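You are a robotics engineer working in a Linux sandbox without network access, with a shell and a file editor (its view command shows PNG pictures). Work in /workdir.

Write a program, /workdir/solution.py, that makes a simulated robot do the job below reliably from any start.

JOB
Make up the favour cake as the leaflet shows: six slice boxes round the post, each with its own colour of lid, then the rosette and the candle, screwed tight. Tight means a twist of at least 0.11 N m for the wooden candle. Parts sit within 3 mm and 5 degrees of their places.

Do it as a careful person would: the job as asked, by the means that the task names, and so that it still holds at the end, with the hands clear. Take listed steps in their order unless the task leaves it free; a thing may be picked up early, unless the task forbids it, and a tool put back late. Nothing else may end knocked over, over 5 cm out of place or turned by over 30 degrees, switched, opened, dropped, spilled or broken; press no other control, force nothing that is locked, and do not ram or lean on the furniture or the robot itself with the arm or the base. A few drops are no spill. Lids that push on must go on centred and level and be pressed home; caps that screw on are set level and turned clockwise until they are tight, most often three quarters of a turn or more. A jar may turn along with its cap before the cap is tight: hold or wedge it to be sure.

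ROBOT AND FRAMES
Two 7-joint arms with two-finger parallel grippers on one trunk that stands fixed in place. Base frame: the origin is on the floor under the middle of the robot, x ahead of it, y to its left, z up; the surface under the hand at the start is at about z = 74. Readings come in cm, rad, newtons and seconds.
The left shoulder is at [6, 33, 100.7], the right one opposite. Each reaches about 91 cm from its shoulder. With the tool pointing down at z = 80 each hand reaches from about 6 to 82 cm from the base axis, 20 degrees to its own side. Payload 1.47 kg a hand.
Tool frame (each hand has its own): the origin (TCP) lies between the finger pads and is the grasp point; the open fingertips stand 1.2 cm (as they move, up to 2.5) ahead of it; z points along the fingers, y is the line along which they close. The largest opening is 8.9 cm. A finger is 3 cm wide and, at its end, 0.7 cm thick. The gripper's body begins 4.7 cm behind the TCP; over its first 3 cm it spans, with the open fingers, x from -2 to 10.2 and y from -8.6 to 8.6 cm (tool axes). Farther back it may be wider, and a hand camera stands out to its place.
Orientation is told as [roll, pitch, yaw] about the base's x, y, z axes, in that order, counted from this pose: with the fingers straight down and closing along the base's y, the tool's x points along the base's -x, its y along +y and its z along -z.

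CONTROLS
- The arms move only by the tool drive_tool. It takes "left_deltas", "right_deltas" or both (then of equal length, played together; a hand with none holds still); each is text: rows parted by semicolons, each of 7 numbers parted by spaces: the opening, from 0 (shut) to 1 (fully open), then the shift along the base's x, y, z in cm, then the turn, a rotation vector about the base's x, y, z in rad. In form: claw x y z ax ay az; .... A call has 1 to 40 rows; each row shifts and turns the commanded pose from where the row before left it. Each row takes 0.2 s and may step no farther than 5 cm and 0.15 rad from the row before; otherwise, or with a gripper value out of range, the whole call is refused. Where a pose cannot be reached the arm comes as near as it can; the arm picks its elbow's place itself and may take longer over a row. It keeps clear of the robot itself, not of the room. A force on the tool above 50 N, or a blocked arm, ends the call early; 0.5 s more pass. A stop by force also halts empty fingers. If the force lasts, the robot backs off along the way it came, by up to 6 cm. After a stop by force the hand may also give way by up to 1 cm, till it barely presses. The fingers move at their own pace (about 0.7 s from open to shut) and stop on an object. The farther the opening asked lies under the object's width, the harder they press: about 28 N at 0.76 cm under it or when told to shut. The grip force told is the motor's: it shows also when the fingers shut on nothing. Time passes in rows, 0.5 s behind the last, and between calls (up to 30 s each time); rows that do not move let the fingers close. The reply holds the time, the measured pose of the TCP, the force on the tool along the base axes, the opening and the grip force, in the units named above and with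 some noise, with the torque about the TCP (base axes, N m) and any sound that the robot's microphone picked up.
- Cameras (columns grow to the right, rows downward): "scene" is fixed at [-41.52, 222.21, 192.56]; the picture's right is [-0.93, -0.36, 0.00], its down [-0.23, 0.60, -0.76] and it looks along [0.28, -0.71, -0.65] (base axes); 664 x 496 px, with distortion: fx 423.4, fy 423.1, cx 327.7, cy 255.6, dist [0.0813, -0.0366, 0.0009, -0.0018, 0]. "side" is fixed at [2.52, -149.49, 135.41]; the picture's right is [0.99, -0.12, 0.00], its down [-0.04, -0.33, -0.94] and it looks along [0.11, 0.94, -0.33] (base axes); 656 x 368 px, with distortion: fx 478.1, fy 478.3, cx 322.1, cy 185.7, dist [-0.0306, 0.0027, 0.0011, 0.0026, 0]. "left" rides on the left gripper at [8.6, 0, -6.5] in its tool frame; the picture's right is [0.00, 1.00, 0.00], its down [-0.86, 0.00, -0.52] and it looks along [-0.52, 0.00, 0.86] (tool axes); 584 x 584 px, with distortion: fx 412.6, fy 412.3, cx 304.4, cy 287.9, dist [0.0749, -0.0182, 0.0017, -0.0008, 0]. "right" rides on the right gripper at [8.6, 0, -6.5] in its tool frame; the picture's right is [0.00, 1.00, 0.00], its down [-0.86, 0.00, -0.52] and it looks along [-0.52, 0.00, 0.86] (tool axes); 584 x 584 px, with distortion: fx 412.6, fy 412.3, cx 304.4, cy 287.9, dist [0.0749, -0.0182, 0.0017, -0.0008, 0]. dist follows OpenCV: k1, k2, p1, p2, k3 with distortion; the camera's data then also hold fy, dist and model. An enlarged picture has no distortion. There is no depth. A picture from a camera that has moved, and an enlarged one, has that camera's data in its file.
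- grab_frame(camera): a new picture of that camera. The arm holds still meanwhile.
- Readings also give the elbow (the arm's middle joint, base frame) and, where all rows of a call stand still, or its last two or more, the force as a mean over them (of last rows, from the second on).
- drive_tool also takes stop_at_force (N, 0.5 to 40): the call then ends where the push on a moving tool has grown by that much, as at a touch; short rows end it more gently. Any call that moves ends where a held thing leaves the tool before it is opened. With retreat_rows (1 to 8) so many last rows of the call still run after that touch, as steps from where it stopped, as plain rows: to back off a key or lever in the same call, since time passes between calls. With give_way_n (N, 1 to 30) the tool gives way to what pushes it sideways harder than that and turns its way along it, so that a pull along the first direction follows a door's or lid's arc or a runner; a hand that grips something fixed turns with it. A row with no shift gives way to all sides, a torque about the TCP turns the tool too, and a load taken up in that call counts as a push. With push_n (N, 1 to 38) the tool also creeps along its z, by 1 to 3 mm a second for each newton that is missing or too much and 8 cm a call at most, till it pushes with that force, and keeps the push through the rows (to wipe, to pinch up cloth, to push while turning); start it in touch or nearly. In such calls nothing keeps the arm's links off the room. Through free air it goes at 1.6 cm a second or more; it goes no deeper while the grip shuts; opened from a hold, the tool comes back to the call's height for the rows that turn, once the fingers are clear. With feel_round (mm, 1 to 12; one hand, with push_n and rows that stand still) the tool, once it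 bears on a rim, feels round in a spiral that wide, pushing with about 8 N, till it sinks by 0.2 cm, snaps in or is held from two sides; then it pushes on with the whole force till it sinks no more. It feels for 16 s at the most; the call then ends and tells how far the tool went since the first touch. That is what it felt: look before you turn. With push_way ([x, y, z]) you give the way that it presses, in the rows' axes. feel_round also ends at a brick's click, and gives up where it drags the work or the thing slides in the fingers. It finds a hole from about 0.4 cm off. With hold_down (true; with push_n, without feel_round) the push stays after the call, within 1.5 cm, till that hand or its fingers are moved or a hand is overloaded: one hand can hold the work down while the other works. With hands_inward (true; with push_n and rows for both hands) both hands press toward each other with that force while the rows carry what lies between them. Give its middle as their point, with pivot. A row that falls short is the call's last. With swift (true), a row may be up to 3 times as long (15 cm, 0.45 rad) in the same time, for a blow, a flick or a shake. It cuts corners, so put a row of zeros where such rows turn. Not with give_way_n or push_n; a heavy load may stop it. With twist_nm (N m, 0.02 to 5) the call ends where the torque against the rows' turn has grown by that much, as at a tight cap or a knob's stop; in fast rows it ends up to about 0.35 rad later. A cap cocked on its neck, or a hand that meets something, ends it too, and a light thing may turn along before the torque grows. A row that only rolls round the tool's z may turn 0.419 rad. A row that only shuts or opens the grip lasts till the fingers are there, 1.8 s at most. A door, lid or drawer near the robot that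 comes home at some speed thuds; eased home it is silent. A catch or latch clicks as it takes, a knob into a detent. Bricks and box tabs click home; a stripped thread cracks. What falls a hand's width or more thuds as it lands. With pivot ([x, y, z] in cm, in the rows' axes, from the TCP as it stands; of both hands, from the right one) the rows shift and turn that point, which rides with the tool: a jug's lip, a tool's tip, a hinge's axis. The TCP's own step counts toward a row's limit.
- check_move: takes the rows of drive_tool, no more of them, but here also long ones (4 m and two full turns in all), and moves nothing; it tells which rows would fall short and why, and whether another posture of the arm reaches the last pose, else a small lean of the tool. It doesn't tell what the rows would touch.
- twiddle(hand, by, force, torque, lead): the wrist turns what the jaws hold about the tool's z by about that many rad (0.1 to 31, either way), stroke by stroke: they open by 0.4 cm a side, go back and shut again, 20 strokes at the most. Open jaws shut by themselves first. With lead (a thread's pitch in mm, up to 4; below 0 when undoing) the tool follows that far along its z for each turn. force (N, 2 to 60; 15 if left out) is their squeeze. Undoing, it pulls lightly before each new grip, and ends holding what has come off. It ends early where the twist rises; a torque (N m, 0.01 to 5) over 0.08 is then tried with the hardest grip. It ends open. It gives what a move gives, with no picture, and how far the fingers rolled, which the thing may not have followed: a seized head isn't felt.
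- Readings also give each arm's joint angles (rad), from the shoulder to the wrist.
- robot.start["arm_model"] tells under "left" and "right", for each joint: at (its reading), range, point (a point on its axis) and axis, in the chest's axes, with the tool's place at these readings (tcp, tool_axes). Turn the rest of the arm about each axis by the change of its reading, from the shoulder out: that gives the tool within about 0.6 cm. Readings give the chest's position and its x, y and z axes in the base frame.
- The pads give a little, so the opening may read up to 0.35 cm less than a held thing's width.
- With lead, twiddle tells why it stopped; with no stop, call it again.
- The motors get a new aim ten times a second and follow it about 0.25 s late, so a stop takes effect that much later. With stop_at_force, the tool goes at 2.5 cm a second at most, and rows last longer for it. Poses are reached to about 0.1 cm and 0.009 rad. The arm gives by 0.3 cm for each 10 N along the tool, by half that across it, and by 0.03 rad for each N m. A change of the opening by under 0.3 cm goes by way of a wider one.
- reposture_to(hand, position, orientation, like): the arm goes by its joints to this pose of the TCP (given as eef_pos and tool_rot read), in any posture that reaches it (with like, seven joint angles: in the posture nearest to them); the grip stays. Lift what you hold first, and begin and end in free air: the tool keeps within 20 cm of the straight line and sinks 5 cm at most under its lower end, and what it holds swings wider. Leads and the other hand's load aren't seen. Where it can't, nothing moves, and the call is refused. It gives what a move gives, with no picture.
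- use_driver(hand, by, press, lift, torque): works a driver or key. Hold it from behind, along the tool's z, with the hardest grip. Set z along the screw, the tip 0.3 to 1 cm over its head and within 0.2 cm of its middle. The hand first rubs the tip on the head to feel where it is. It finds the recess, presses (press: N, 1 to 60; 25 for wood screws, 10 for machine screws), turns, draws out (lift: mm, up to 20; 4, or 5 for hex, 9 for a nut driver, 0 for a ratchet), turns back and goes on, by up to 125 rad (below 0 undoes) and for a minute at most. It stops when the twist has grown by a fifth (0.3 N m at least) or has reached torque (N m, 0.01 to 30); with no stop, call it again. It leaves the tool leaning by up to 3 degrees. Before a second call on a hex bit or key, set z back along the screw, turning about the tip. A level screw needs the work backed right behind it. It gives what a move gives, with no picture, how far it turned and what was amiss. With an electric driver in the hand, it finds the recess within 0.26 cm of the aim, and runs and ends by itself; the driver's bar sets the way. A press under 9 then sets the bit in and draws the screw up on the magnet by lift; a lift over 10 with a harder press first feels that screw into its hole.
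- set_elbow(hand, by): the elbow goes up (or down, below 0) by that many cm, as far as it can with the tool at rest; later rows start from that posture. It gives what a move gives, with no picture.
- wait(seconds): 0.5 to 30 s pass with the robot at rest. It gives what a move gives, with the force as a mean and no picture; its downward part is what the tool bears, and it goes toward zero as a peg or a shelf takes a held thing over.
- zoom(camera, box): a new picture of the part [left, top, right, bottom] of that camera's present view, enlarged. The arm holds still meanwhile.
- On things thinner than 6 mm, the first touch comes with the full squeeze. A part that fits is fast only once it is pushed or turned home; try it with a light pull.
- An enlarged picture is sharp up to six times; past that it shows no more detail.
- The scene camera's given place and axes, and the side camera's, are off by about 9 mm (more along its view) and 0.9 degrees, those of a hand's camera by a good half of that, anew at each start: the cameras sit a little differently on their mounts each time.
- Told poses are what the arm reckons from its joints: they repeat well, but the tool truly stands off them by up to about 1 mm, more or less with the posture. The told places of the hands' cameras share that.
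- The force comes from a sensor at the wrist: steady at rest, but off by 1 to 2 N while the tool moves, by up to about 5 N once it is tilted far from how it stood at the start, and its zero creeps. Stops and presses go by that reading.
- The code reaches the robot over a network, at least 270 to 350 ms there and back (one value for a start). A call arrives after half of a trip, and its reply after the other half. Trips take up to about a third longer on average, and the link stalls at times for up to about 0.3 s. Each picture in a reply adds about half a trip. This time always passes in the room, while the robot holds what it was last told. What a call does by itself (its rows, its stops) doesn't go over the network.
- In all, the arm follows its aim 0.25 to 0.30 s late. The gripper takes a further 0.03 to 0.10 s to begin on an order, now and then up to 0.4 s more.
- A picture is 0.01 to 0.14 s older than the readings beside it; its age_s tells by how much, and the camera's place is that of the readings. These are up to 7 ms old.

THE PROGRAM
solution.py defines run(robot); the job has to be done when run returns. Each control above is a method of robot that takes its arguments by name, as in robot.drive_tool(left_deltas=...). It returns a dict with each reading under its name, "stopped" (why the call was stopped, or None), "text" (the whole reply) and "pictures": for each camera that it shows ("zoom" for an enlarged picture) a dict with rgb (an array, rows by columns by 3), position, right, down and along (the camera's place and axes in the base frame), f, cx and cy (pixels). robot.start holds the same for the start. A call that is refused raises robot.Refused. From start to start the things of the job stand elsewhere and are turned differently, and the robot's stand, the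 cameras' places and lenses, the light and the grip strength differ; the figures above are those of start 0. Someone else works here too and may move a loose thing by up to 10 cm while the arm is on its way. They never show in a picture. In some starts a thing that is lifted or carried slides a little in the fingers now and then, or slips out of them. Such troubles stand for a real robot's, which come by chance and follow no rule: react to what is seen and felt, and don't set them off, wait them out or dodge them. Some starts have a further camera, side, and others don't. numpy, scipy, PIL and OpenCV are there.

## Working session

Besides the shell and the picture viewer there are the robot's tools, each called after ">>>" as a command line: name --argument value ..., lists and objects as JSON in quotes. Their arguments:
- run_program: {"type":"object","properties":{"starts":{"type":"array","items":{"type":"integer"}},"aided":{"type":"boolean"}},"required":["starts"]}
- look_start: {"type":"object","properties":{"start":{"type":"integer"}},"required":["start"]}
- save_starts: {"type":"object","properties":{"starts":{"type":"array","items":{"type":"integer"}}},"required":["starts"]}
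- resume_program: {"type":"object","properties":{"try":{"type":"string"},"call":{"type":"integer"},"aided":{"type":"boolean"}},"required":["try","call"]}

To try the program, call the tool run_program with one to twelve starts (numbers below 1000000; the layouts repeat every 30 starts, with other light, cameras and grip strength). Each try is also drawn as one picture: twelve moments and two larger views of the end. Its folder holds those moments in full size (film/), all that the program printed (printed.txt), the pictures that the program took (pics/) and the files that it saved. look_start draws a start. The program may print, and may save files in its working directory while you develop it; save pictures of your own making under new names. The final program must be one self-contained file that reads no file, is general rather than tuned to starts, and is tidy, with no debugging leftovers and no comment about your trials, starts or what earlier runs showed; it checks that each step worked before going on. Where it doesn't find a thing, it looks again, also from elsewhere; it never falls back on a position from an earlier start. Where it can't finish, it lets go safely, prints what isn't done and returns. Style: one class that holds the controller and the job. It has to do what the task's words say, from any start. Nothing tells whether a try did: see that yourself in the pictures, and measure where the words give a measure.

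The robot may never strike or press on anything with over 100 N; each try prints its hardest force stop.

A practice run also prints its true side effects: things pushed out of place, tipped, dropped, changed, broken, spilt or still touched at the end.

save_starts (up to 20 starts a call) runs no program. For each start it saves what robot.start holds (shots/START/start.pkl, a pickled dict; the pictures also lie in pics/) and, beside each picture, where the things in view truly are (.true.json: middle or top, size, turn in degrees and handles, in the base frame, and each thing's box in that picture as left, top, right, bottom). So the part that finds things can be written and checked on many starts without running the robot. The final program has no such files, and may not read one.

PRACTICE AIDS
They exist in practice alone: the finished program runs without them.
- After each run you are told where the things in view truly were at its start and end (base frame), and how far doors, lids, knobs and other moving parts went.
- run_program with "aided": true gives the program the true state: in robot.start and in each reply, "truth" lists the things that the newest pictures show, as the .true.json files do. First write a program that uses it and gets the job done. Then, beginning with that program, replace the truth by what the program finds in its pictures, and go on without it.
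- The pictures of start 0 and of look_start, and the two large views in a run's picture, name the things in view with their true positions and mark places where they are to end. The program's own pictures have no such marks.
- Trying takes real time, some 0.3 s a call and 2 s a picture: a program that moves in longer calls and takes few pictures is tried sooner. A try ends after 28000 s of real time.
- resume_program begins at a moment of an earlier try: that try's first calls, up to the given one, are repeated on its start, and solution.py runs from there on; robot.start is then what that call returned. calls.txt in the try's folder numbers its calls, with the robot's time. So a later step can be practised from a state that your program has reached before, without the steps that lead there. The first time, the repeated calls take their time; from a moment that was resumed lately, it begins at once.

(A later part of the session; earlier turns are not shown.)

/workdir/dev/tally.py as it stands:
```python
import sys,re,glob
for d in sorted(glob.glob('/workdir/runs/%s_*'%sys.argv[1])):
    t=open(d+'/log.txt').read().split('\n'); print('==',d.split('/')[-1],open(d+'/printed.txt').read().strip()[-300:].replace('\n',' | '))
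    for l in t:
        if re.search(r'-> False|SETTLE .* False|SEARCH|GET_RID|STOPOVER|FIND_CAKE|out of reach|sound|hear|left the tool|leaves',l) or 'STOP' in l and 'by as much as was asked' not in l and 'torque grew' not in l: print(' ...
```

>>> run_program --starts '[8,9,10,11,13,14,15,16,17,18,19,20]' --aided true

```text
start 8: the program ran to its end; ended at 808 s after 339 calls; force stops 0; side effects: none; picture: runs/017_start8/film.png
truly, at the start (base frame, cm): cake board middle [54.9, -5.7, 78.0], turned -92.0 degrees; pink slice box middle [67.8, -34.0, 76.2], turned -80.0 degrees; pink slice lid middle [37.0, 10.4, 75.6], turned -159.0 degrees; cream slice box middle [55.1, -52.0, 76.2], turned -29.0 degrees; cream slice lid middle [50.2, 23.7, 75.6], turned -178.0 degrees; brown slice box middle [63.9, 37.5, 76.2], turned -59.0 degrees; brown slice lid middle [75.7, 24.1, 75.6], turned -91.0 degrees; pink slice box middle [51.7, -25.5, 76.2], turned 180.0 degrees; pink slice lid middle [69.1, -50.4, 75.6], turned 21.0 degrees; cream slice box middle [68.7, -21.9, 76.2], turned -74.0 degrees; cream slice lid middle [54.3, -38.5, 75.6], turned 132.0 degrees; brown slice box middle [41.6, 43.2, 76.2], turned 101.0 degrees; brown slice lid middle [61.9, 12.5, 75.6], turned 148.0 degrees; gold rosette middle [73.2, 4.2, 74.7], turned -93.0 degrees; wooden candle middle [77.9, -31.9, 77.3], turned -29.0 degrees
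truly, at the end (base frame, cm): cake board middle [54.9, -5.9, 78.0], turned -93.0 degrees; pink slice box middle [55.2, -1.1, 77.0], turned 87.0 degrees; pink slice lid middle [54.8, -10.6, 79.8], turned -93.0 degrees; cream slice box middle [51.0, -3.3, 77.0], turned 147.0 degrees; cream slice lid middle [58.9, -8.5, 79.8], turned -33.0 degrees; brown slice box middle [50.7, -8.0, 77.0], turned -153.0 degrees; brown slice lid middle [50.8, -8.1, 79.8], turned -153.0 degrees; pink slice box middle [54.8, -10.6, 77.0], turned -93.0 degrees; pink slice lid middle [55.3, -1.1, 79.8], turned 87.0 degrees; cream slice box middle [58.9, -8.4, 77.0], turned -33.0 degrees; cream slice lid middle [51.0, -3.3, 79.8], turned 147.0 degrees; brown slice box middle [59.2, -3.7, 77.0], turned 27.0 degrees; brown slice lid middle [59.2, -3.7, 79.8], turned 27.0 degrees; gold rosette middle [54.9, -5.9, 80.4], turned -91.0 degrees; wooden candle middle [54.9, -5.9, 84.4], turned -46.0 degrees; number ten box middle [50.5, -88.5, 76.5], turned -82.0 degrees
808.2 END cpu 68 [1, 1, 1, 1, 1, 1, 1, 1, 1, 1, 1, 1, 1, 2] [1, 1, 1, 1, 1, 1, 1, 1, 1, 1, 1, 1, 1, 1] True

start 9: the program ran to its end; ended at 800 s after 331 calls; force stops 0; side effects: none; picture: runs/017_start9/film.png
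truly, at the start (base frame, cm): cake board middle [49.9, -1.1, 78.0], turned -73.0 degrees; pink slice box middle [65.8, -26.1, 76.2], turned -145.0 degrees; pink slice lid middle [80.8, 30.1, 75.6], turned 90.0 degrees; cream slice box middle [41.7, -29.0, 76.2], turned 103.0 degrees; cream slice lid middle [36.9, 32.8, 75.6], turned 42.0 degrees; brown slice box middle [61.7, 31.3, 76.2], turned 132.0 degrees; brown slice lid middle [67.3, 48.6, 75.6], turned -144.0 degrees; pink slice box middle [78.7, -29.4, 76.2], turned -151.0 degrees; pink slice lid middle [54.1, -39.4, 75.6], turned -168.0 degrees; cream slice box middle [70.0, -6.1, 76.2], turned 131.0 degrees; cream slice lid middle [53.5, -24.3, 75.6], turned 175.0 degrees; brown slice box middle [46.8, 51.6, 76.2], turned 46.0 degrees; brown slice lid middle [46.8, 21.0, 75.6], turned -98.0 degrees; gold rosette middle [64.1, 15.6, 74.7], turned -158.0 degrees; wooden candle middle [67.1, 8.6, 77.3], turned 138.0 degrees
truly, at the end (base frame, cm): cake board middle [50.1, -0.9, 78.0], turned -75.0 degrees; pink slice box middle [51.3, -5.5, 77.0], turned -75.0 degrees; pink slice lid middle [48.9, 3.6, 79.8], turned 105.0 degrees; cream slice box middle [54.7, -2.2, 77.0], turned -15.0 degrees; cream slice lid middle [54.7, -2.2, 79.8], turned -15.0 degrees; brown slice box middle [53.5, 2.4, 77.0], turned 45.0 degrees; brown slice lid middle [46.8, -4.3, 79.8], turned -135.0 degrees; pink slice box middle [48.9, 3.6, 77.0], turned 105.0 degrees; pink slice lid middle [51.2, -5.5, 79.8], turned -75.0 degrees; cream slice box middle [45.5, 0.4, 77.0], turned 165.0 degrees; cream slice lid middle [45.5, 0.4, 79.8], turned 165.0 degrees; brown slice box middle [46.7, -4.3, 77.0], turned -135.0 degrees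; brown slice lid middle [53.5, 2.4, 79.8], turned 45.0 degrees; gold rosette middle [50.1, -1.0, 80.4], turned -177.0 degrees; wooden candle middle [50.1, -0.9, 84.4], turned 146.0 degrees; number twelve box middle [59.5, -78.5, 76.5], turned 172.0 degrees
800.2 END cpu 67 [1, 1, 1, 1, 1, 1, 1, 1, 2, 1, 1, 1, 1, 1] [1, 1, 1, 1, 1, 1, 1, 1, 1, 1, 1, 1, 1, 1] True

start 10: the program ran to its end; ended at 848 s after 340 calls; force stops 0; side effects: none; picture: runs/017_start10/film.png
truly, at the start (base frame, cm): cake board middle [54.3, -6.1, 78.0], turned -88.0 degrees; pink slice box middle [66.1, -36.2, 76.2], turned 112.0 degrees; pink slice lid middle [56.7, 38.7, 75.6], turned -160.0 degrees; cream slice box middle [36.0, -8.5, 76.2], turned -13.0 degrees; cream slice lid middle [70.5, 16.3, 75.6], turned 76.0 degrees; brown slice box middle [78.9, 29.3, 76.2], turned -155.0 degrees; brown slice lid middle [78.2, 42.0, 75.6], turned 171.0 degrees; pink slice box middle [42.9, -23.4, 76.2], turned 25.0 degrees; pink slice lid middle [76.3, -50.0, 75.6], turned -135.0 degrees; cream slice box middle [58.8, -23.6, 76.2], turned -24.0 degrees; cream slice lid middle [45.4, -46.8, 75.6], turned -113.0 degrees; brown slice box middle [52.4, 20.5, 76.2], turned 0.0 degrees; brown slice lid middle [40.8, 10.7, 75.6], turned -106.0 degrees; gold rosette middle [72.1, -23.3, 74.7], turned -151.0 degrees; wooden candle middle [53.6, -34.1, 77.3], turned 76.0 degrees
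truly, at the end (base frame, cm): cake board middle [54.0, -6.1, 78.0], turned -90.0 degrees; pink slice box middle [54.0, -1.4, 77.0], turned 90.0 degrees; pink slice lid middle [54.1, -10.9, 79.8], turned -90.0 degrees; cream slice box middle [50.0, -3.8, 77.0], turned 150.0 degrees; cream slice lid middle [58.2, -8.5, 79.8], turned -30.0 degrees; brown slice box middle [50.0, -8.6, 77.0], turned -150.0 degrees; brown slice lid middle [50.0, -8.6, 79.8], turned -150.0 degrees; pink slice box middle [54.1, -10.9, 77.0], turned -90.0 degrees; pink slice lid middle [54.0, -1.4, 79.8], turned 90.0 degrees; cream slice box middle [58.2, -8.5, 77.0], turned -30.0 degrees; cream slice lid middle [50.0, -3.8, 79.8], turned 150.0 degrees; brown slice box middle [58.3, -3.7, 77.0], turned 30.0 degrees; brown slice lid middle [58.3, -3.8, 79.8], turned 30.0 degrees; gold rosette middle [54.1, -6.1, 80.4], turned -146.0 degrees; wooden candle middle [54.0, -6.1, 84.4], turned 61.0 degrees; number ten box middle [50.5, -88.5, 76.5], turned -82.0 degrees
847.9 END cpu 68 [1, 1, 1, 1, 1, 1, 1, 1, 1, 1, 1, 1, 1, 1] [1, 1, 1, 1, 1, 1, 1, 1, 1, 1, 1, 1, 1, 1] True

start 11: the program ran to its end; ended at 785 s after 324 calls; force stops 0; side effects: none; picture: runs/017_start11/film.png
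truly, at the start (base frame, cm): cake board middle [58.0, 3.5, 78.0], turned -90.0 degrees; pink slice box middle [68.6, -28.3, 76.2], turned -163.0 degrees; pink slice lid middle [60.0, 22.4, 75.6], turned 105.0 degrees; cream slice box middle [29.9, -20.7, 76.2], turned 54.0 degrees; cream slice lid middle [50.5, 37.1, 75.6], turned -174.0 degrees; brown slice box middle [64.3, 35.1, 76.2], turned -90.0 degrees; brown slice lid middle [79.2, 45.9, 75.6], turned -158.0 degrees; pink slice box middle [44.3, -18.4, 76.2], turned 112.0 degrees; pink slice lid middle [74.6, -47.7, 75.6], turned -40.0 degrees; cream slice box middle [63.9, -12.9, 76.2], turned -58.0 degrees; cream slice lid middle [49.6, -43.5, 75.6], turned 105.0 degrees; brown slice box middle [50.5, 49.7, 76.2], turned -83.0 degrees; brown slice lid middle [80.4, 31.6, 75.6], turned -115.0 degrees; gold rosette middle [70.8, 18.4, 74.7], turned 59.0 degrees; wooden candle middle [49.3, -34.9, 77.3], turned -124.0 degrees
truly, at the end (base frame, cm): cake board middle [57.7, 3.5, 78.0], turned -91.0 degrees; pink slice box middle [57.7, 8.3, 77.0], turned 89.0 degrees; pink slice lid middle [57.6, -1.2, 79.8], turned -90.0 degrees; cream slice box middle [53.6, 6.0, 77.0], turned 149.0 degrees; cream slice lid middle [61.8, 1.1, 79.8], turned -30.0 degrees; brown slice box middle [61.8, 5.8, 77.0], turned 29.0 degrees; brown slice lid middle [61.9, 5.8, 79.8], turned 29.0 degrees; pink slice box middle [57.6, -1.2, 77.0], turned -91.0 degrees; pink slice lid middle [57.7, 8.3, 79.8], turned 89.0 degrees; cream slice box middle [61.8, 1.1, 77.0], turned -31.0 degrees; cream slice lid middle [53.6, 6.0, 79.8], turned 149.0 degrees; brown slice box middle [53.5, 1.2, 77.0], turned -151.0 degrees;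 brown slice lid middle [53.5, 1.1, 79.8], turned -151.0 degrees; gold rosette middle [57.7, 3.5, 80.4], turned 73.0 degrees; wooden candle middle [57.7, 3.5, 84.4], turned -136.0 degrees; number ten box middle [50.5, -78.5, 76.5], turned -82.0 degrees
785.2 END cpu 68 [1, 1, 1, 1, 1, 1, 1, 1, 1, 1, 1, 1, 1, 1] [1, 1, 1, 1, 1, 1, 1, 1, 1, 1, 1, 1, 1, 1] True

start 13: the program ran to its end; ended at 886 s after 362 calls; force stops 0; side effects: none; picture: runs/017_start13/film.png
truly, at the start (base frame, cm): cake board middle [62.0, -1.7, 78.0], turned -91.0 degrees; pink slice box middle [63.0, -33.2, 76.2], turned 159.0 degrees; pink slice lid middle [66.0, 21.8, 75.6], turned 12.0 degrees; cream slice box middle [74.7, -31.8, 76.2], turned 9.0 degrees; cream slice lid middle [55.2, 27.5, 75.6], turned -1.0 degrees; brown slice box middle [76.1, 31.3, 76.2], turned -1.0 degrees; brown slice lid middle [74.5, 43.4, 75.6], turned -119.0 degrees; pink slice box middle [40.8, -13.2, 76.2], turned 43.0 degrees; pink slice lid middle [80.8, -47.8, 75.6], turned 7.0 degrees; cream slice box middle [74.8, -17.6, 76.2], turned -167.0 degrees; cream slice lid middle [62.8, -20.7, 75.6], turned -176.0 degrees; brown slice box middle [57.9, 47.1, 76.2], turned 18.0 degrees; brown slice lid middle [43.7, 7.3, 75.6], turned -164.0 degrees; gold rosette middle [77.9, 14.3, 74.7], turned -121.0 degrees; wooden candle middle [77.8, -7.8, 77.3], turned -136.0 degrees
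truly, at the end (base frame, cm): cake board middle [62.0, -1.6, 78.0], turned -94.0 degrees; pink slice box middle [62.3, 3.1, 77.0], turned 86.0 degrees; pink slice lid middle [61.7, -6.4, 79.8], turned -94.0 degrees; cream slice box middle [58.1, 1.0, 77.0], turned 146.0 degrees; cream slice lid middle [58.1, 1.0, 79.8], turned 146.0 degrees; brown slice box middle [57.7, -3.7, 77.0], turned -154.0 degrees; brown slice lid middle [57.7, -3.8, 79.8], turned -154.0 degrees; pink slice box middle [61.6, -6.4, 77.0], turned -94.0 degrees; pink slice lid middle [62.3, 3.1, 79.8], turned 86.0 degrees; cream slice box middle [65.9, -4.3, 77.0], turned -34.0 degrees; cream slice lid middle [65.9, -4.3, 79.8], turned -34.0 degrees; brown slice box middle [66.2, 0.5, 77.0], turned 25.0 degrees; brown slice lid middle [66.2, 0.4, 79.8], turned 25.0 degrees; gold rosette middle [62.0, -1.7, 80.4], turned -122.0 degrees; wooden candle middle [62.0, -1.6, 84.4], turned -154.0 degrees; number ten box middle [55.5, -83.5, 76.5], turned -82.0 degrees
885.9 END cpu 70 [1, 1, 1, 1, 2, 2, 1, 1, 1, 1, 1, 1, 1, 2] [1, 1, 1, 1, 1, 1, 1, 1, 1, 1, 1, 1, 1, 1] True

start 14: the program ran to its end; ended at 800 s after 326 calls; force stops 0; side effects: none; picture: runs/017_start14/film.png
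truly, at the start (base frame, cm): cake board middle [56.8, -6.6, 78.0], turned -89.0 degrees; pink slice box middle [79.0, -36.4, 76.2], turned -13.0 degrees; pink slice lid middle [64.0, 14.5, 75.6], turned 7.0 degrees; cream slice box middle [50.0, -51.2, 76.2], turned -43.0 degrees; cream slice lid middle [50.1, 30.6, 75.6], turned -71.0 degrees; brown slice box middle [68.6, 26.8, 76.2], turned 106.0 degrees; brown slice lid middle [55.1, 44.1, 75.6], turned -98.0 degrees; pink slice box middle [37.0, -13.2, 76.2], turned -29.0 degrees; pink slice lid middle [68.4, -52.4, 75.6], turned 136.0 degrees; cream slice box middle [68.2, -26.5, 76.2], turned -8.0 degrees; cream slice lid middle [61.9, -38.4, 75.6], turned 170.0 degrees; brown slice box middle [33.7, 26.6, 76.2], turned -74.0 degrees; brown slice lid middle [40.9, 0.8, 75.6], turned 0.0 degrees; gold rosette middle [54.2, 10.0, 74.7], turned -59.0 degrees; wooden candle middle [72.2, -14.1, 77.3], turned -69.0 degrees
truly, at the end (base frame, cm): cake board middle [56.6, -6.5, 78.0], turned -90.0 degrees; pink slice box middle [56.6, -1.8, 77.0], turned 90.0 degrees; pink slice lid middle [56.5, -11.3, 79.8], turned -90.0 degrees; cream slice box middle [52.4, -4.2, 77.0], turned 151.0 degrees; cream slice lid middle [52.5, -4.2, 79.8], turned 151.0 degrees; brown slice box middle [60.7, -4.0, 77.0], turned 30.0 degrees; brown slice lid middle [52.4, -9.0, 79.8], turned -150.0 degrees; pink slice box middle [56.6, -11.3, 77.0], turned -90.0 degrees; pink slice lid middle [56.6, -1.7, 79.8], turned 90.0 degrees; cream slice box middle [60.8, -8.9, 77.0], turned -30.0 degrees; cream slice lid middle [60.8, -8.8, 79.8], turned -30.0 degrees; brown slice box middle [52.5, -9.0, 77.0], turned -150.0 degrees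; brown slice lid middle [60.7, -4.0, 79.8], turned 30.0 degrees; gold rosette middle [56.5, -6.5, 80.4], turned -57.0 degrees; wooden candle middle [56.6, -6.5, 84.4], turned -80.0 degrees; number ten box middle [50.5, -88.5, 76.5], turned -82.0 degrees
800.0 END cpu 66 [1, 1, 1, 1, 1, 1, 1, 1, 1, 1, 1, 1, 1, 1] [1, 1, 1, 1, 1, 1, 1, 1, 1, 1, 1, 1, 1, 1] True

start 15: the program ran to its end; ended at 852 s after 362 calls; force stops 0; side effects: none; picture: runs/017_start15/film.png
truly, at the start (base frame, cm): cake board middle [60.8, 2.1, 78.0], turned -90.0 degrees; pink slice box middle [72.5, -30.4, 76.2], turned -85.0 degrees; pink slice lid middle [73.2, 22.6, 75.6], turned -3.0 degrees; cream slice box middle [52.3, -35.8, 76.2], turned 106.0 degrees; cream slice lid middle [45.0, 33.5, 75.6], turned -142.0 degrees; brown slice box middle [73.9, 36.7, 76.2], turned 179.0 degrees; brown slice lid middle [68.9, 55.5, 75.6], turned -2.0 degrees; pink slice box middle [53.5, -14.3, 76.2], turned 3.0 degrees; pink slice lid middle [77.4, -45.3, 75.6], turned 80.0 degrees; cream slice box middle [68.7, -15.6, 76.2], turned -2.0 degrees; cream slice lid middle [48.7, -25.1, 75.6], turned 79.0 degrees; brown slice box middle [54.7, 50.6, 76.2], turned -118.0 degrees; brown slice lid middle [42.8, 9.5, 75.6], turned 152.0 degrees; gold rosette middle [58.7, 25.1, 74.7], turned 91.0 degrees; wooden candle middle [75.6, -9.1, 77.3], turned 171.0 degrees
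truly, at the end (base frame, cm): cake board middle [61.0, 2.5, 78.0], turned -95.0 degrees; pink slice box middle [61.4, 7.2, 77.0], turned 84.0 degrees; pink slice lid middle [60.6, -2.3, 79.8], turned -95.0 degrees; cream slice box middle [57.1, 5.3, 77.0], turned 145.0 degrees; cream slice lid middle [57.2, 5.3, 79.8], turned 145.0 degrees; brown slice box middle [65.3, 4.4, 77.0], turned 25.0 degrees; brown slice lid middle [56.7, 0.5, 79.8], turned -155.0 degrees; pink slice box middle [60.6, -2.3, 77.0], turned -95.0 degrees; pink slice lid middle [61.5, 7.2, 79.8], turned 85.0 degrees; cream slice box middle [64.9, -0.3, 77.0], turned -35.0 degrees; cream slice lid middle [64.9, -0.2, 79.8], turned -35.0 degrees; brown slice box middle [56.7, 0.5, 77.0], turned -155.0 degrees; brown slice lid middle [65.3, 4.4, 79.8], turned 24.0 degrees; gold rosette middle [61.0, 2.5, 80.4], turned 86.0 degrees; wooden candle middle [61.0, 2.5, 84.4], turned 150.0 degrees; number ten box middle [55.5, -78.5, 76.5], turned -82.0 degrees
852.1 END cpu 69 [1, 1, 1, 1, 1, 1, 1, 1, 1, 1, 1, 1, 1, 2] [1, 1, 1, 1, 1, 1, 1, 1, 1, 1, 1, 1, 1, 1] True

start 16: the program ran to its end; ended at 905 s after 382 calls; force stops 0; side effects: none; picture: runs/017_start16/film.png
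truly, at the start (base frame, cm): cake board middle [54.6, -7.0, 78.0], turned -91.0 degrees; pink slice box middle [64.8, -36.4, 76.2], turned -78.0 degrees; pink slice lid middle [49.6, 9.2, 75.6], turned -56.0 degrees; cream slice box middle [43.4, -44.2, 76.2], turned 15.0 degrees; cream slice lid middle [37.7, 14.1, 75.6], turned -90.0 degrees; brown slice box middle [56.6, 21.1, 76.2], turned 89.0 degrees; brown slice lid middle [61.0, 37.1, 75.6], turned 2.0 degrees; pink slice box middle [31.5, -20.5, 76.2], turned -83.0 degrees; pink slice lid middle [63.1, -50.8, 75.6], turned 171.0 degrees; cream slice box middle [67.2, -26.4, 76.2], turned 92.0 degrees; cream slice lid middle [42.1, -27.7, 75.6], turned 177.0 degrees; brown slice box middle [38.1, 37.6, 76.2], turned -76.0 degrees; brown slice lid middle [73.8, 26.8, 75.6], turned -158.0 degrees; gold rosette middle [61.7, 10.2, 74.7], turned -118.0 degrees; wooden candle middle [74.3, -41.5, 77.3], turned -154.0 degrees
truly, at the end (base frame, cm): cake board middle [54.5, -6.7, 78.0], turned -93.0 degrees; pink slice box middle [54.8, -1.9, 77.0], turned 86.0 degrees; pink slice lid middle [54.4, -11.4, 79.8], turned -93.0 degrees; cream slice box middle [50.6, -4.0, 77.0], turned 146.0 degrees; cream slice lid middle [50.6, -4.0, 79.8], turned 146.0 degrees; brown slice box middle [58.8, -4.5, 77.0], turned 26.0 degrees; brown slice lid middle [58.8, -4.5, 79.8], turned 26.0 degrees; pink slice box middle [54.3, -11.5, 77.0], turned -93.0 degrees; pink slice lid middle [54.8, -1.8, 79.8], turned 86.0 degrees; cream slice box middle [58.5, -9.2, 77.0], turned -33.0 degrees; cream slice lid middle [58.5, -9.2, 79.8], turned -33.0 degrees; brown slice box middle [50.3, -8.8, 77.0], turned -154.0 degrees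; brown slice lid middle [50.4, -8.8, 79.8], turned -154.0 degrees; gold rosette middle [54.6, -6.6, 80.4], turned -121.0 degrees; wooden candle middle [54.5, -6.7, 84.4], turned -169.0 degrees; number ten box middle [50.5, -88.5, 76.5], turned -82.0 degrees
904.6 END cpu 70 [1, 1, 2, 1, 1, 2, 1, 1, 1, 1, 1, 1, 1, 1] [1, 1, 1, 1, 1, 1, 1, 1, 1, 1, 1, 1, 1, 1] True

start 17: the program ran to its end; ended at 617 s after 291 calls; force stops 0; side effects: none; picture: runs/017_start17/film.png
truly, at the start (base frame, cm): cake board middle [57.4, -5.7, 78.0], turned -89.0 degrees; pink slice box middle [73.2, -34.8, 76.2], turned -95.0 degrees; pink slice lid middle [63.8, 10.6, 75.6], turned 3.0 degrees; cream slice box middle [48.0, -49.5, 76.2], turned -2.0 degrees; cream slice lid middle [49.4, 23.2, 75.6], turned 150.0 degrees; brown slice box middle [65.0, 23.6, 76.2], turned -108.0 degrees; brown slice lid middle [76.5, 43.2, 75.6], turned 41.0 degrees; pink slice box middle [50.6, -22.4, 76.2], turned -12.0 degrees; pink slice lid middle [62.7, -39.3, 75.6], turned -178.0 degrees; cream slice box middle [64.6, -23.1, 76.2], turned 97.0 degrees; cream slice lid middle [50.0, -34.7, 75.6], turned 143.0 degrees; brown slice box middle [34.8, 25.3, 76.2], turned 17.0 degrees; brown slice lid middle [39.9, 10.2, 75.6], turned -16.0 degrees; gold rosette middle [72.0, 14.7, 74.7], turned -91.0 degrees; wooden candle middle [74.0, -7.2, 77.3], turned 52.0 degrees
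truly, at the end (base frame, cm): cake board middle [58.9, -0.7, 78.0], turned -66.0 degrees; pink slice box middle [56.9, 3.6, 77.0], turned 113.0 degrees; pink slice lid middle [63.8, 10.6, 75.6], turned 3.0 degrees; cream slice box middle [54.1, -0.2, 77.0], turned 174.0 degrees; cream slice lid middle [47.1, -18.1, 75.6], turned -10.0 degrees; brown slice box middle [56.0, -4.6, 77.0], turned -127.0 degrees; brown slice lid middle [76.5, 43.2, 75.6], turned 41.0 degrees; pink slice box middle [60.7, -5.2, 77.0], turned -67.0 degrees; pink slice lid middle [62.7, -39.3, 75.6], turned -178.0 degrees; cream slice box middle [63.7, -1.2, 77.0], turned -6.0 degrees; cream slice lid middle [64.0, -2.2, 80.4], turned -4.0 degrees; brown slice box middle [61.7, 3.1, 77.0], turned 54.0 degrees; brown slice lid middle [39.9, 10.2, 75.6], turned -16.0 degrees; gold rosette middle [72.0, 14.7, 74.7], turned -91.0 degrees; wooden candle middle [74.0, -7.2, 77.3], turned 52.0 degrees; leaflet middle [87.9, -6.5, 87.3], turned -90.0 degrees
Stopped: the cream lid would not go on.
Not done: the cream lid.
Not done: the brown lid.
Not done: the pink lid.
Not done: the pink lid.
Not done: the cream lid.
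Not done: the brown lid.
Not done: the rosette.
Not done: the candle.
616.0 END cpu 72 [2, 1, 1, 1, 1, 1, 7, 0, 0, 0, 0, 0, 0, 0] [1, 1, 1, 1, 1, 1, 0, 0, 0, 0, 0, 0, 0, 0] False

start 18: the program ran to its end; ended at 834 s after 344 calls; force stops 0; side effects: none; picture: runs/017_start18/film.png
truly, at the start (base frame, cm): cake board middle [53.1, 8.5, 78.0], turned -81.0 degrees; pink slice box middle [66.4, -23.2, 76.2], turned 9.0 degrees; pink slice lid middle [65.6, 26.2, 75.6], turned -9.0 degrees; cream slice box middle [37.7, -36.8, 76.2], turned -48.0 degrees; cream slice lid middle [67.9, 52.8, 75.6], turned 80.0 degrees; brown slice box middle [63.5, 37.7, 76.2], turned -174.0 degrees; brown slice lid middle [38.9, 26.1, 75.6], turned -3.0 degrees; pink slice box middle [42.0, -14.2, 76.2], turned 13.0 degrees; pink slice lid middle [63.8, -40.9, 75.6], turned 143.0 degrees; cream slice box middle [78.1, -24.4, 76.2], turned 172.0 degrees; cream slice lid middle [54.2, -19.7, 75.6], turned -17.0 degrees; brown slice box middle [84.2, 37.7, 76.2], turned -80.0 degrees; brown slice lid middle [55.3, 54.3, 75.6], turned -93.0 degrees; gold rosette middle [74.5, 24.5, 74.7], turned -90.0 degrees; wooden candle middle [65.1, -9.3, 77.3], turned 177.0 degrees
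truly, at the end (base frame, cm): cake board middle [53.2, 8.7, 78.0], turned -82.0 degrees; pink slice box middle [52.5, 13.4, 77.0], turned 98.0 degrees; pink slice lid middle [53.9, 4.0, 79.8], turned -82.0 degrees; cream slice box middle [57.6, 7.0, 77.0], turned -22.0 degrees; cream slice lid middle [48.8, 10.5, 79.8], turned 158.0 degrees; brown slice box middle [56.9, 11.7, 77.0], turned 38.0 degrees; brown slice lid middle [57.0, 11.7, 79.8], turned 39.0 degrees; pink slice box middle [53.9, 4.0, 77.0], turned -82.0 degrees; pink slice lid middle [52.5, 13.4, 79.8], turned 98.0 degrees; cream slice box middle [48.8, 10.4, 77.0], turned 158.0 degrees; cream slice lid middle [57.6, 7.0, 79.8], turned -22.0 degrees; brown slice box middle [49.4, 5.7, 77.0], turned -142.0 degrees; brown slice lid middle [49.4, 5.7, 79.8], turned -142.0 degrees; gold rosette middle [53.1, 8.7, 80.4], turned -79.0 degrees; wooden candle middle [53.2, 8.7, 84.4], turned 172.0 degrees
833.6 END cpu 69 [1, 1, 1, 2, 1, 2, 1, 1, 1, 1, 1, 1, 1, 1] [1, 1, 1, 1, 1, 1, 1, 1, 1, 1, 1, 1, 1, 1] True

start 19: the program ran to its end; ended at 881 s after 356 calls; force stops 0; side effects: none; picture: runs/017_start19/film.png
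truly, at the start (base frame, cm): cake board middle [54.3, -4.8, 78.0], turned 89.0 degrees; pink slice box middle [67.3, -39.2, 76.2], turned -121.0 degrees; pink slice lid middle [68.3, 16.2, 75.6], turned 3.0 degrees; cream slice box middle [51.5, -55.1, 76.2], turned -163.0 degrees; cream slice lid middle [37.7, 13.3, 75.6], turned -112.0 degrees; brown slice box middle [70.9, -3.4, 76.2], turned -19.0 degrees; brown slice lid middle [79.1, 42.4, 75.6], turned 62.0 degrees; pink slice box middle [40.9, -20.6, 76.2], turned -104.0 degrees; pink slice lid middle [67.6, -51.6, 75.6], turned 180.0 degrees; cream slice box middle [58.6, -22.3, 76.2], turned -120.0 degrees; cream slice lid middle [33.6, -32.1, 75.6], turned -6.0 degrees; brown slice box middle [49.5, 30.1, 76.2], turned 84.0 degrees; brown slice lid middle [64.6, 28.1, 75.6], turned 28.0 degrees; gold rosette middle [90.3, 23.8, 74.7], turned -43.0 degrees; wooden candle middle [43.5, -38.9, 77.3], turned 146.0 degrees
truly, at the end (base frame, cm): cake board middle [54.3, -4.7, 78.0], turned 89.0 degrees; pink slice box middle [54.5, 0.1, 77.0], turned 89.0 degrees; pink slice lid middle [54.1, -9.5, 79.8], turned -91.0 degrees; cream slice box middle [50.3, -2.3, 77.0], turned 149.0 degrees; cream slice lid middle [50.3, -2.2, 79.8], turned 149.0 degrees; brown slice box middle [50.1, -7.0, 77.0], turned -151.0 degrees; brown slice lid middle [50.2, -7.1, 79.8], turned -151.0 degrees; pink slice box middle [54.1, -9.5, 77.0], turned -91.0 degrees; pink slice lid middle [54.5, 0.1, 79.8], turned 89.0 degrees; cream slice box middle [58.4, -7.2, 77.0], turned -31.0 degrees; cream slice lid middle [58.5, -7.2, 79.8], turned -31.0 degrees; brown slice box middle [58.5, -2.4, 77.0], turned 29.0 degrees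; brown slice lid middle [58.5, -2.5, 79.8], turned 29.0 degrees; gold rosette middle [54.2, -4.8, 80.4], turned -59.0 degrees; wooden candle middle [54.3, -4.7, 84.4], turned 134.0 degrees
880.5 END cpu 73 [3, 1, 1, 1, 1, 1, 1, 1, 1, 1, 1, 1, 2, 1] [1, 1, 1, 1, 1, 1, 1, 1, 1, 1, 1, 1, 1, 1] True

start 20: the program ran to its end; ended at 875 s after 368 calls; force stops 0; side effects: none; picture: runs/017_start20/film.png
truly, at the start (base frame, cm): cake board middle [65.9, 4.8, 78.0], turned -74.0 degrees; pink slice box middle [89.0, -28.0, 76.2], turned 173.0 degrees; pink slice lid middle [87.1, 40.2, 75.6], turned 168.0 degrees; cream slice box middle [51.8, -39.1, 76.2], turned -66.0 degrees; cream slice lid middle [60.2, 33.4, 75.6], turned 66.0 degrees; brown slice box middle [75.0, 29.8, 76.2], turned -146.0 degrees; brown slice lid middle [59.5, 46.9, 75.6], turned -132.0 degrees; pink slice box middle [61.6, -13.4, 76.2], turned 2.0 degrees; pink slice lid middle [74.2, -30.1, 75.6], turned -96.0 degrees; cream slice box middle [75.2, -17.1, 76.2], turned 178.0 degrees; cream slice lid middle [61.3, -27.6, 75.6], turned 178.0 degrees; brown slice box middle [40.4, 16.3, 76.2], turned 1.0 degrees; brown slice lid middle [74.1, 48.1, 75.6], turned -12.0 degrees; gold rosette middle [83.8, 16.4, 74.7], turned -84.0 degrees; wooden candle middle [81.9, 6.4, 77.3], turned 111.0 degrees
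truly, at the end (base frame, cm): cake board middle [65.9, 4.9, 78.0], turned -75.0 degrees; pink slice box middle [64.6, 9.5, 77.0], turned 104.0 degrees; pink slice lid middle [64.6, 9.5, 79.8], turned 104.0 degrees; cream slice box middle [70.5, 3.6, 77.0], turned -15.0 degrees; cream slice lid middle [70.5, 3.6, 79.8], turned -15.0 degrees; brown slice box middle [62.5, 1.5, 77.0], turned -134.0 degrees; brown slice lid middle [69.2, 8.2, 79.8], turned 45.0 degrees; pink slice box middle [67.1, 0.3, 77.0], turned -75.0 degrees; pink slice lid middle [67.1, 0.3, 79.8], turned -75.0 degrees; cream slice box middle [61.3, 6.1, 77.0], turned 165.0 degrees; cream slice lid middle [61.2, 6.2, 79.8], turned 165.0 degrees; brown slice box middle [69.2, 8.2, 77.0], turned 45.0 degrees; brown slice lid middle [62.5, 1.5, 79.8], turned -134.0 degrees; gold rosette middle [65.8, 4.9, 80.4], turned -72.0 degrees; wooden candle middle [65.9, 4.9, 84.4], turned 115.0 degrees; number ten box middle [60.5, -78.5, 76.5], turned -82.0 degrees
874.8 END cpu 65 [1, 1, 1, 2, 1, 1, 1, 1, 1, 2, 1, 1, 2, 2] [1, 1, 1, 1, 1, 1, 1, 1, 1, 1, 1, 1, 1, 1] True
```

```bash
cd /workdir; python dev/tally.py 017 170
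```

```text
== 017_start10 847.9 END cpu 68 [1, 1, 1, 1, 1, 1, 1, 1, 1, 1, 1, 1, 1, 1] [1, 1, 1, 1, 1, 1, 1, 1, 1, 1, 1, 1, 1, 1] True
== 017_start11 785.2 END cpu 68 [1, 1, 1, 1, 1, 1, 1, 1, 1, 1, 1, 1, 1, 1] [1, 1, 1, 1, 1, 1, 1, 1, 1, 1, 1, 1, 1, 1] True
== 017_start13 885.9 END cpu 70 [1, 1, 1, 1, 2, 2, 1, 1, 1, 1, 1, 1, 1, 2] [1, 1, 1, 1, 1, 1, 1, 1, 1, 1, 1, 1, 1, 1] True
    267.1 c126 PICK cream box right lean 0 cost 3.6 -> False cpu 0.4
    301.0 c144 PLAN_STOPOVER [62. 39. 74.] cpu 0.1
    573.2 c278 SEARCH_ALL -> None missing [] cpu 3.1
    635.6 c312 PLAN_STOPOVER [ 65. -21.  74.] cpu 0.1
== 017_start14 800.0 END cpu 66 [1, 1, 1, 1, 1, 1, 1, 1, 1, 1, 1, 1, 1, 1] [1, 1, 1, 1, 1, 1, 1, 1, 1, 1, 1, 1, 1, 1] True
== 017_start15 852.1 END cpu 69 [1, 1, 1, 1, 1, 1, 1, 1, 1, 1, 1, 1, 1, 2] [1, 1, 1, 1, 1, 1, 1, 1, 1, 1, 1, 1, 1, 1] True
    599.7 c312 PLAN_STOPOVER [ 65. -15.  74.] cpu 0.1
== 017_start16 904.6 END cpu 70 [1, 1, 2, 1, 1, 2, 1, 1, 1, 1, 1, 1, 1, 1] [1, 1, 1, 1, 1, 1, 1, 1, 1, 1, 1, 1, 1, 1] True
    203.0 c91  PICK pink box right lean 0 cost 2.0 -> False cpu 0.3
    371.9 c185 INSERT -> False missing [] cpu 5.7
    392.8 c194 SEARCH -> None missing [] cpu 2.4
    392.8 c194 GET_RID -> None missing [] cpu 2.5
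== 017_start17 ot done: the cream lid. | Not done: the brown lid. | Not done: the pink lid. | Not done: the pink lid. | Not done: the cream lid. | Not done: the brown lid. | Not done: the rosette. | Not done: the candle. | 616.0 END cpu 72 [2, 1, 1, 1, 1, 1, 7, 0, 0, 0, 0, 0, 0, 0] [1, 1, 1, 1, 1, 1, 0, 0, 0, 0, 0, 0, 0, 0] False
    143.5 c59  PICK cream box right lean 0 cost 2.1 -> False cpu 1.2
    148.2 c61  SEARCH -> None missing [] cpu 0.7
    390.9 c183 drive r 4  [63.77, -9.23, 86.06] F [-0.1, -0.1, 0.3] Tz 0.01 yaw 1.548 ff 23.2 w 0.0 q [0.5, 0.6, -0.1, 1.9] STOP stopped in row 4 (right hand): the held thin
    390.9 c183 INSERT -> False missing [] cpu 0.6
    401.6 c189 SEARCH -> None missing [] cpu 2.4
    401.6 c189 GET_RID -> None missing [] cpu 2.4
    429.2 c201 INSERT -> False missing [] cpu 0.7
    445.5 c209 SEARCH -> None missing [] cpu 0.6
    445.5 c209 GET_RID -> None missing [] cpu 0.7
    472.4 c222 FIND_CAKE_AGAIN -> True missing [] cpu 3.3
    478.6 c225 INSERT -> False missing [] cpu 5.9
    495.5 c233 SEARCH -> None missing [] cpu 1.4
    495.5 c233 GET_RID -> None missing [] cpu 1.5
    517.0 c244 FIND_CAKE_AGAIN -> True missing [] cpu 0.7
    522.5 c247 INSERT -> False missing [] cpu 2.9
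    536.4 c254 SEARCH -> None missing [] cpu 1.8
    536.4 c254 GET_RID -> None missing [] cpu 1.9
    563.3 c266 INSERT -> False missing [] cpu 0.6
    581.0 c273 SEARCH -> None missing [] cpu 1.2
    581.0 c273 GET_RID -> None missing [] cpu 1.3
    600.7 c283 INSERT -> False missing [] cpu 0.5
    616.0 c291 SEARCH -> None missing [] cpu 1.3
    616.0 c291 GET_RID -> None missing [] cpu 1.4
== 017_start18 833.6 END cpu 69 [1, 1, 1, 2, 1, 2, 1, 1, 1, 1, 1, 1, 1, 1] [1, 1, 1, 1, 1, 1, 1, 1, 1, 1, 1, 1, 1, 1] True
    238.2 c111 PICK pink box right lean 0 cost 2.8 -> False cpu 1.0
    297.8 c145 PLAN_STOPOVER [65. 39. 74.] cpu 0.1
== 017_start19 880.5 END cpu 73 [3, 1, 1, 1, 1, 1, 1, 1, 1, 1, 1, 1, 2, 1] [1, 1, 1, 1, 1, 1, 1, 1, 1, 1, 1, 1, 1, 1] True
    146.4 c58  PICK cream box right lean 0 cost 1.9 -> False cpu 0.7
    149.1 c60  PICK cream box right lean 0 cost 2.1 -> False cpu 0.3
    594.2 c290 PLAN_STOPOVER [65. 24. 74.] cpu 0.6
== 017_start20 874.8 END cpu 65 [1, 1, 1, 2, 1, 1, 1, 1, 1, 2, 1, 1, 2, 2] [1, 1, 1, 1, 1, 1, 1, 1, 1, 1, 1, 1, 1, 1] True
    216.6 c104 PLAN_STOPOVER [ 65. -45.  74.] cpu 0.1
    444.1 c223 PLAN_STOPOVER [65. 33. 74.] cpu 0.2
    578.4 c294 PLAN_STOPOVER [65. 24. 74.] cpu 0.5
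    630.8 c322 PLAN_STOPOVER [65. 24. 74.] cpu 0.2
== 017_start8 808.2 END cpu 68 [1, 1, 1, 1, 1, 1, 1, 1, 1, 1, 1, 1, 1, 2] [1, 1, 1, 1, 1, 1, 1, 1, 1, 1, 1, 1, 1, 1] True
    567.1 c292 PLAN_STOPOVER [ 65. -33.  74.] cpu 0.2
== 017_start9 800.2 END cpu 67 [1, 1, 1, 1, 1, 1, 1, 1, 2, 1, 1, 1, 1, 1] [1, 1, 1, 1, 1, 1, 1, 1, 1, 1, 1, 1, 1, 1] True
    408.4 c202 PICK pink lid right lean 0 cost 2.6 -> False cpu 0.9
```

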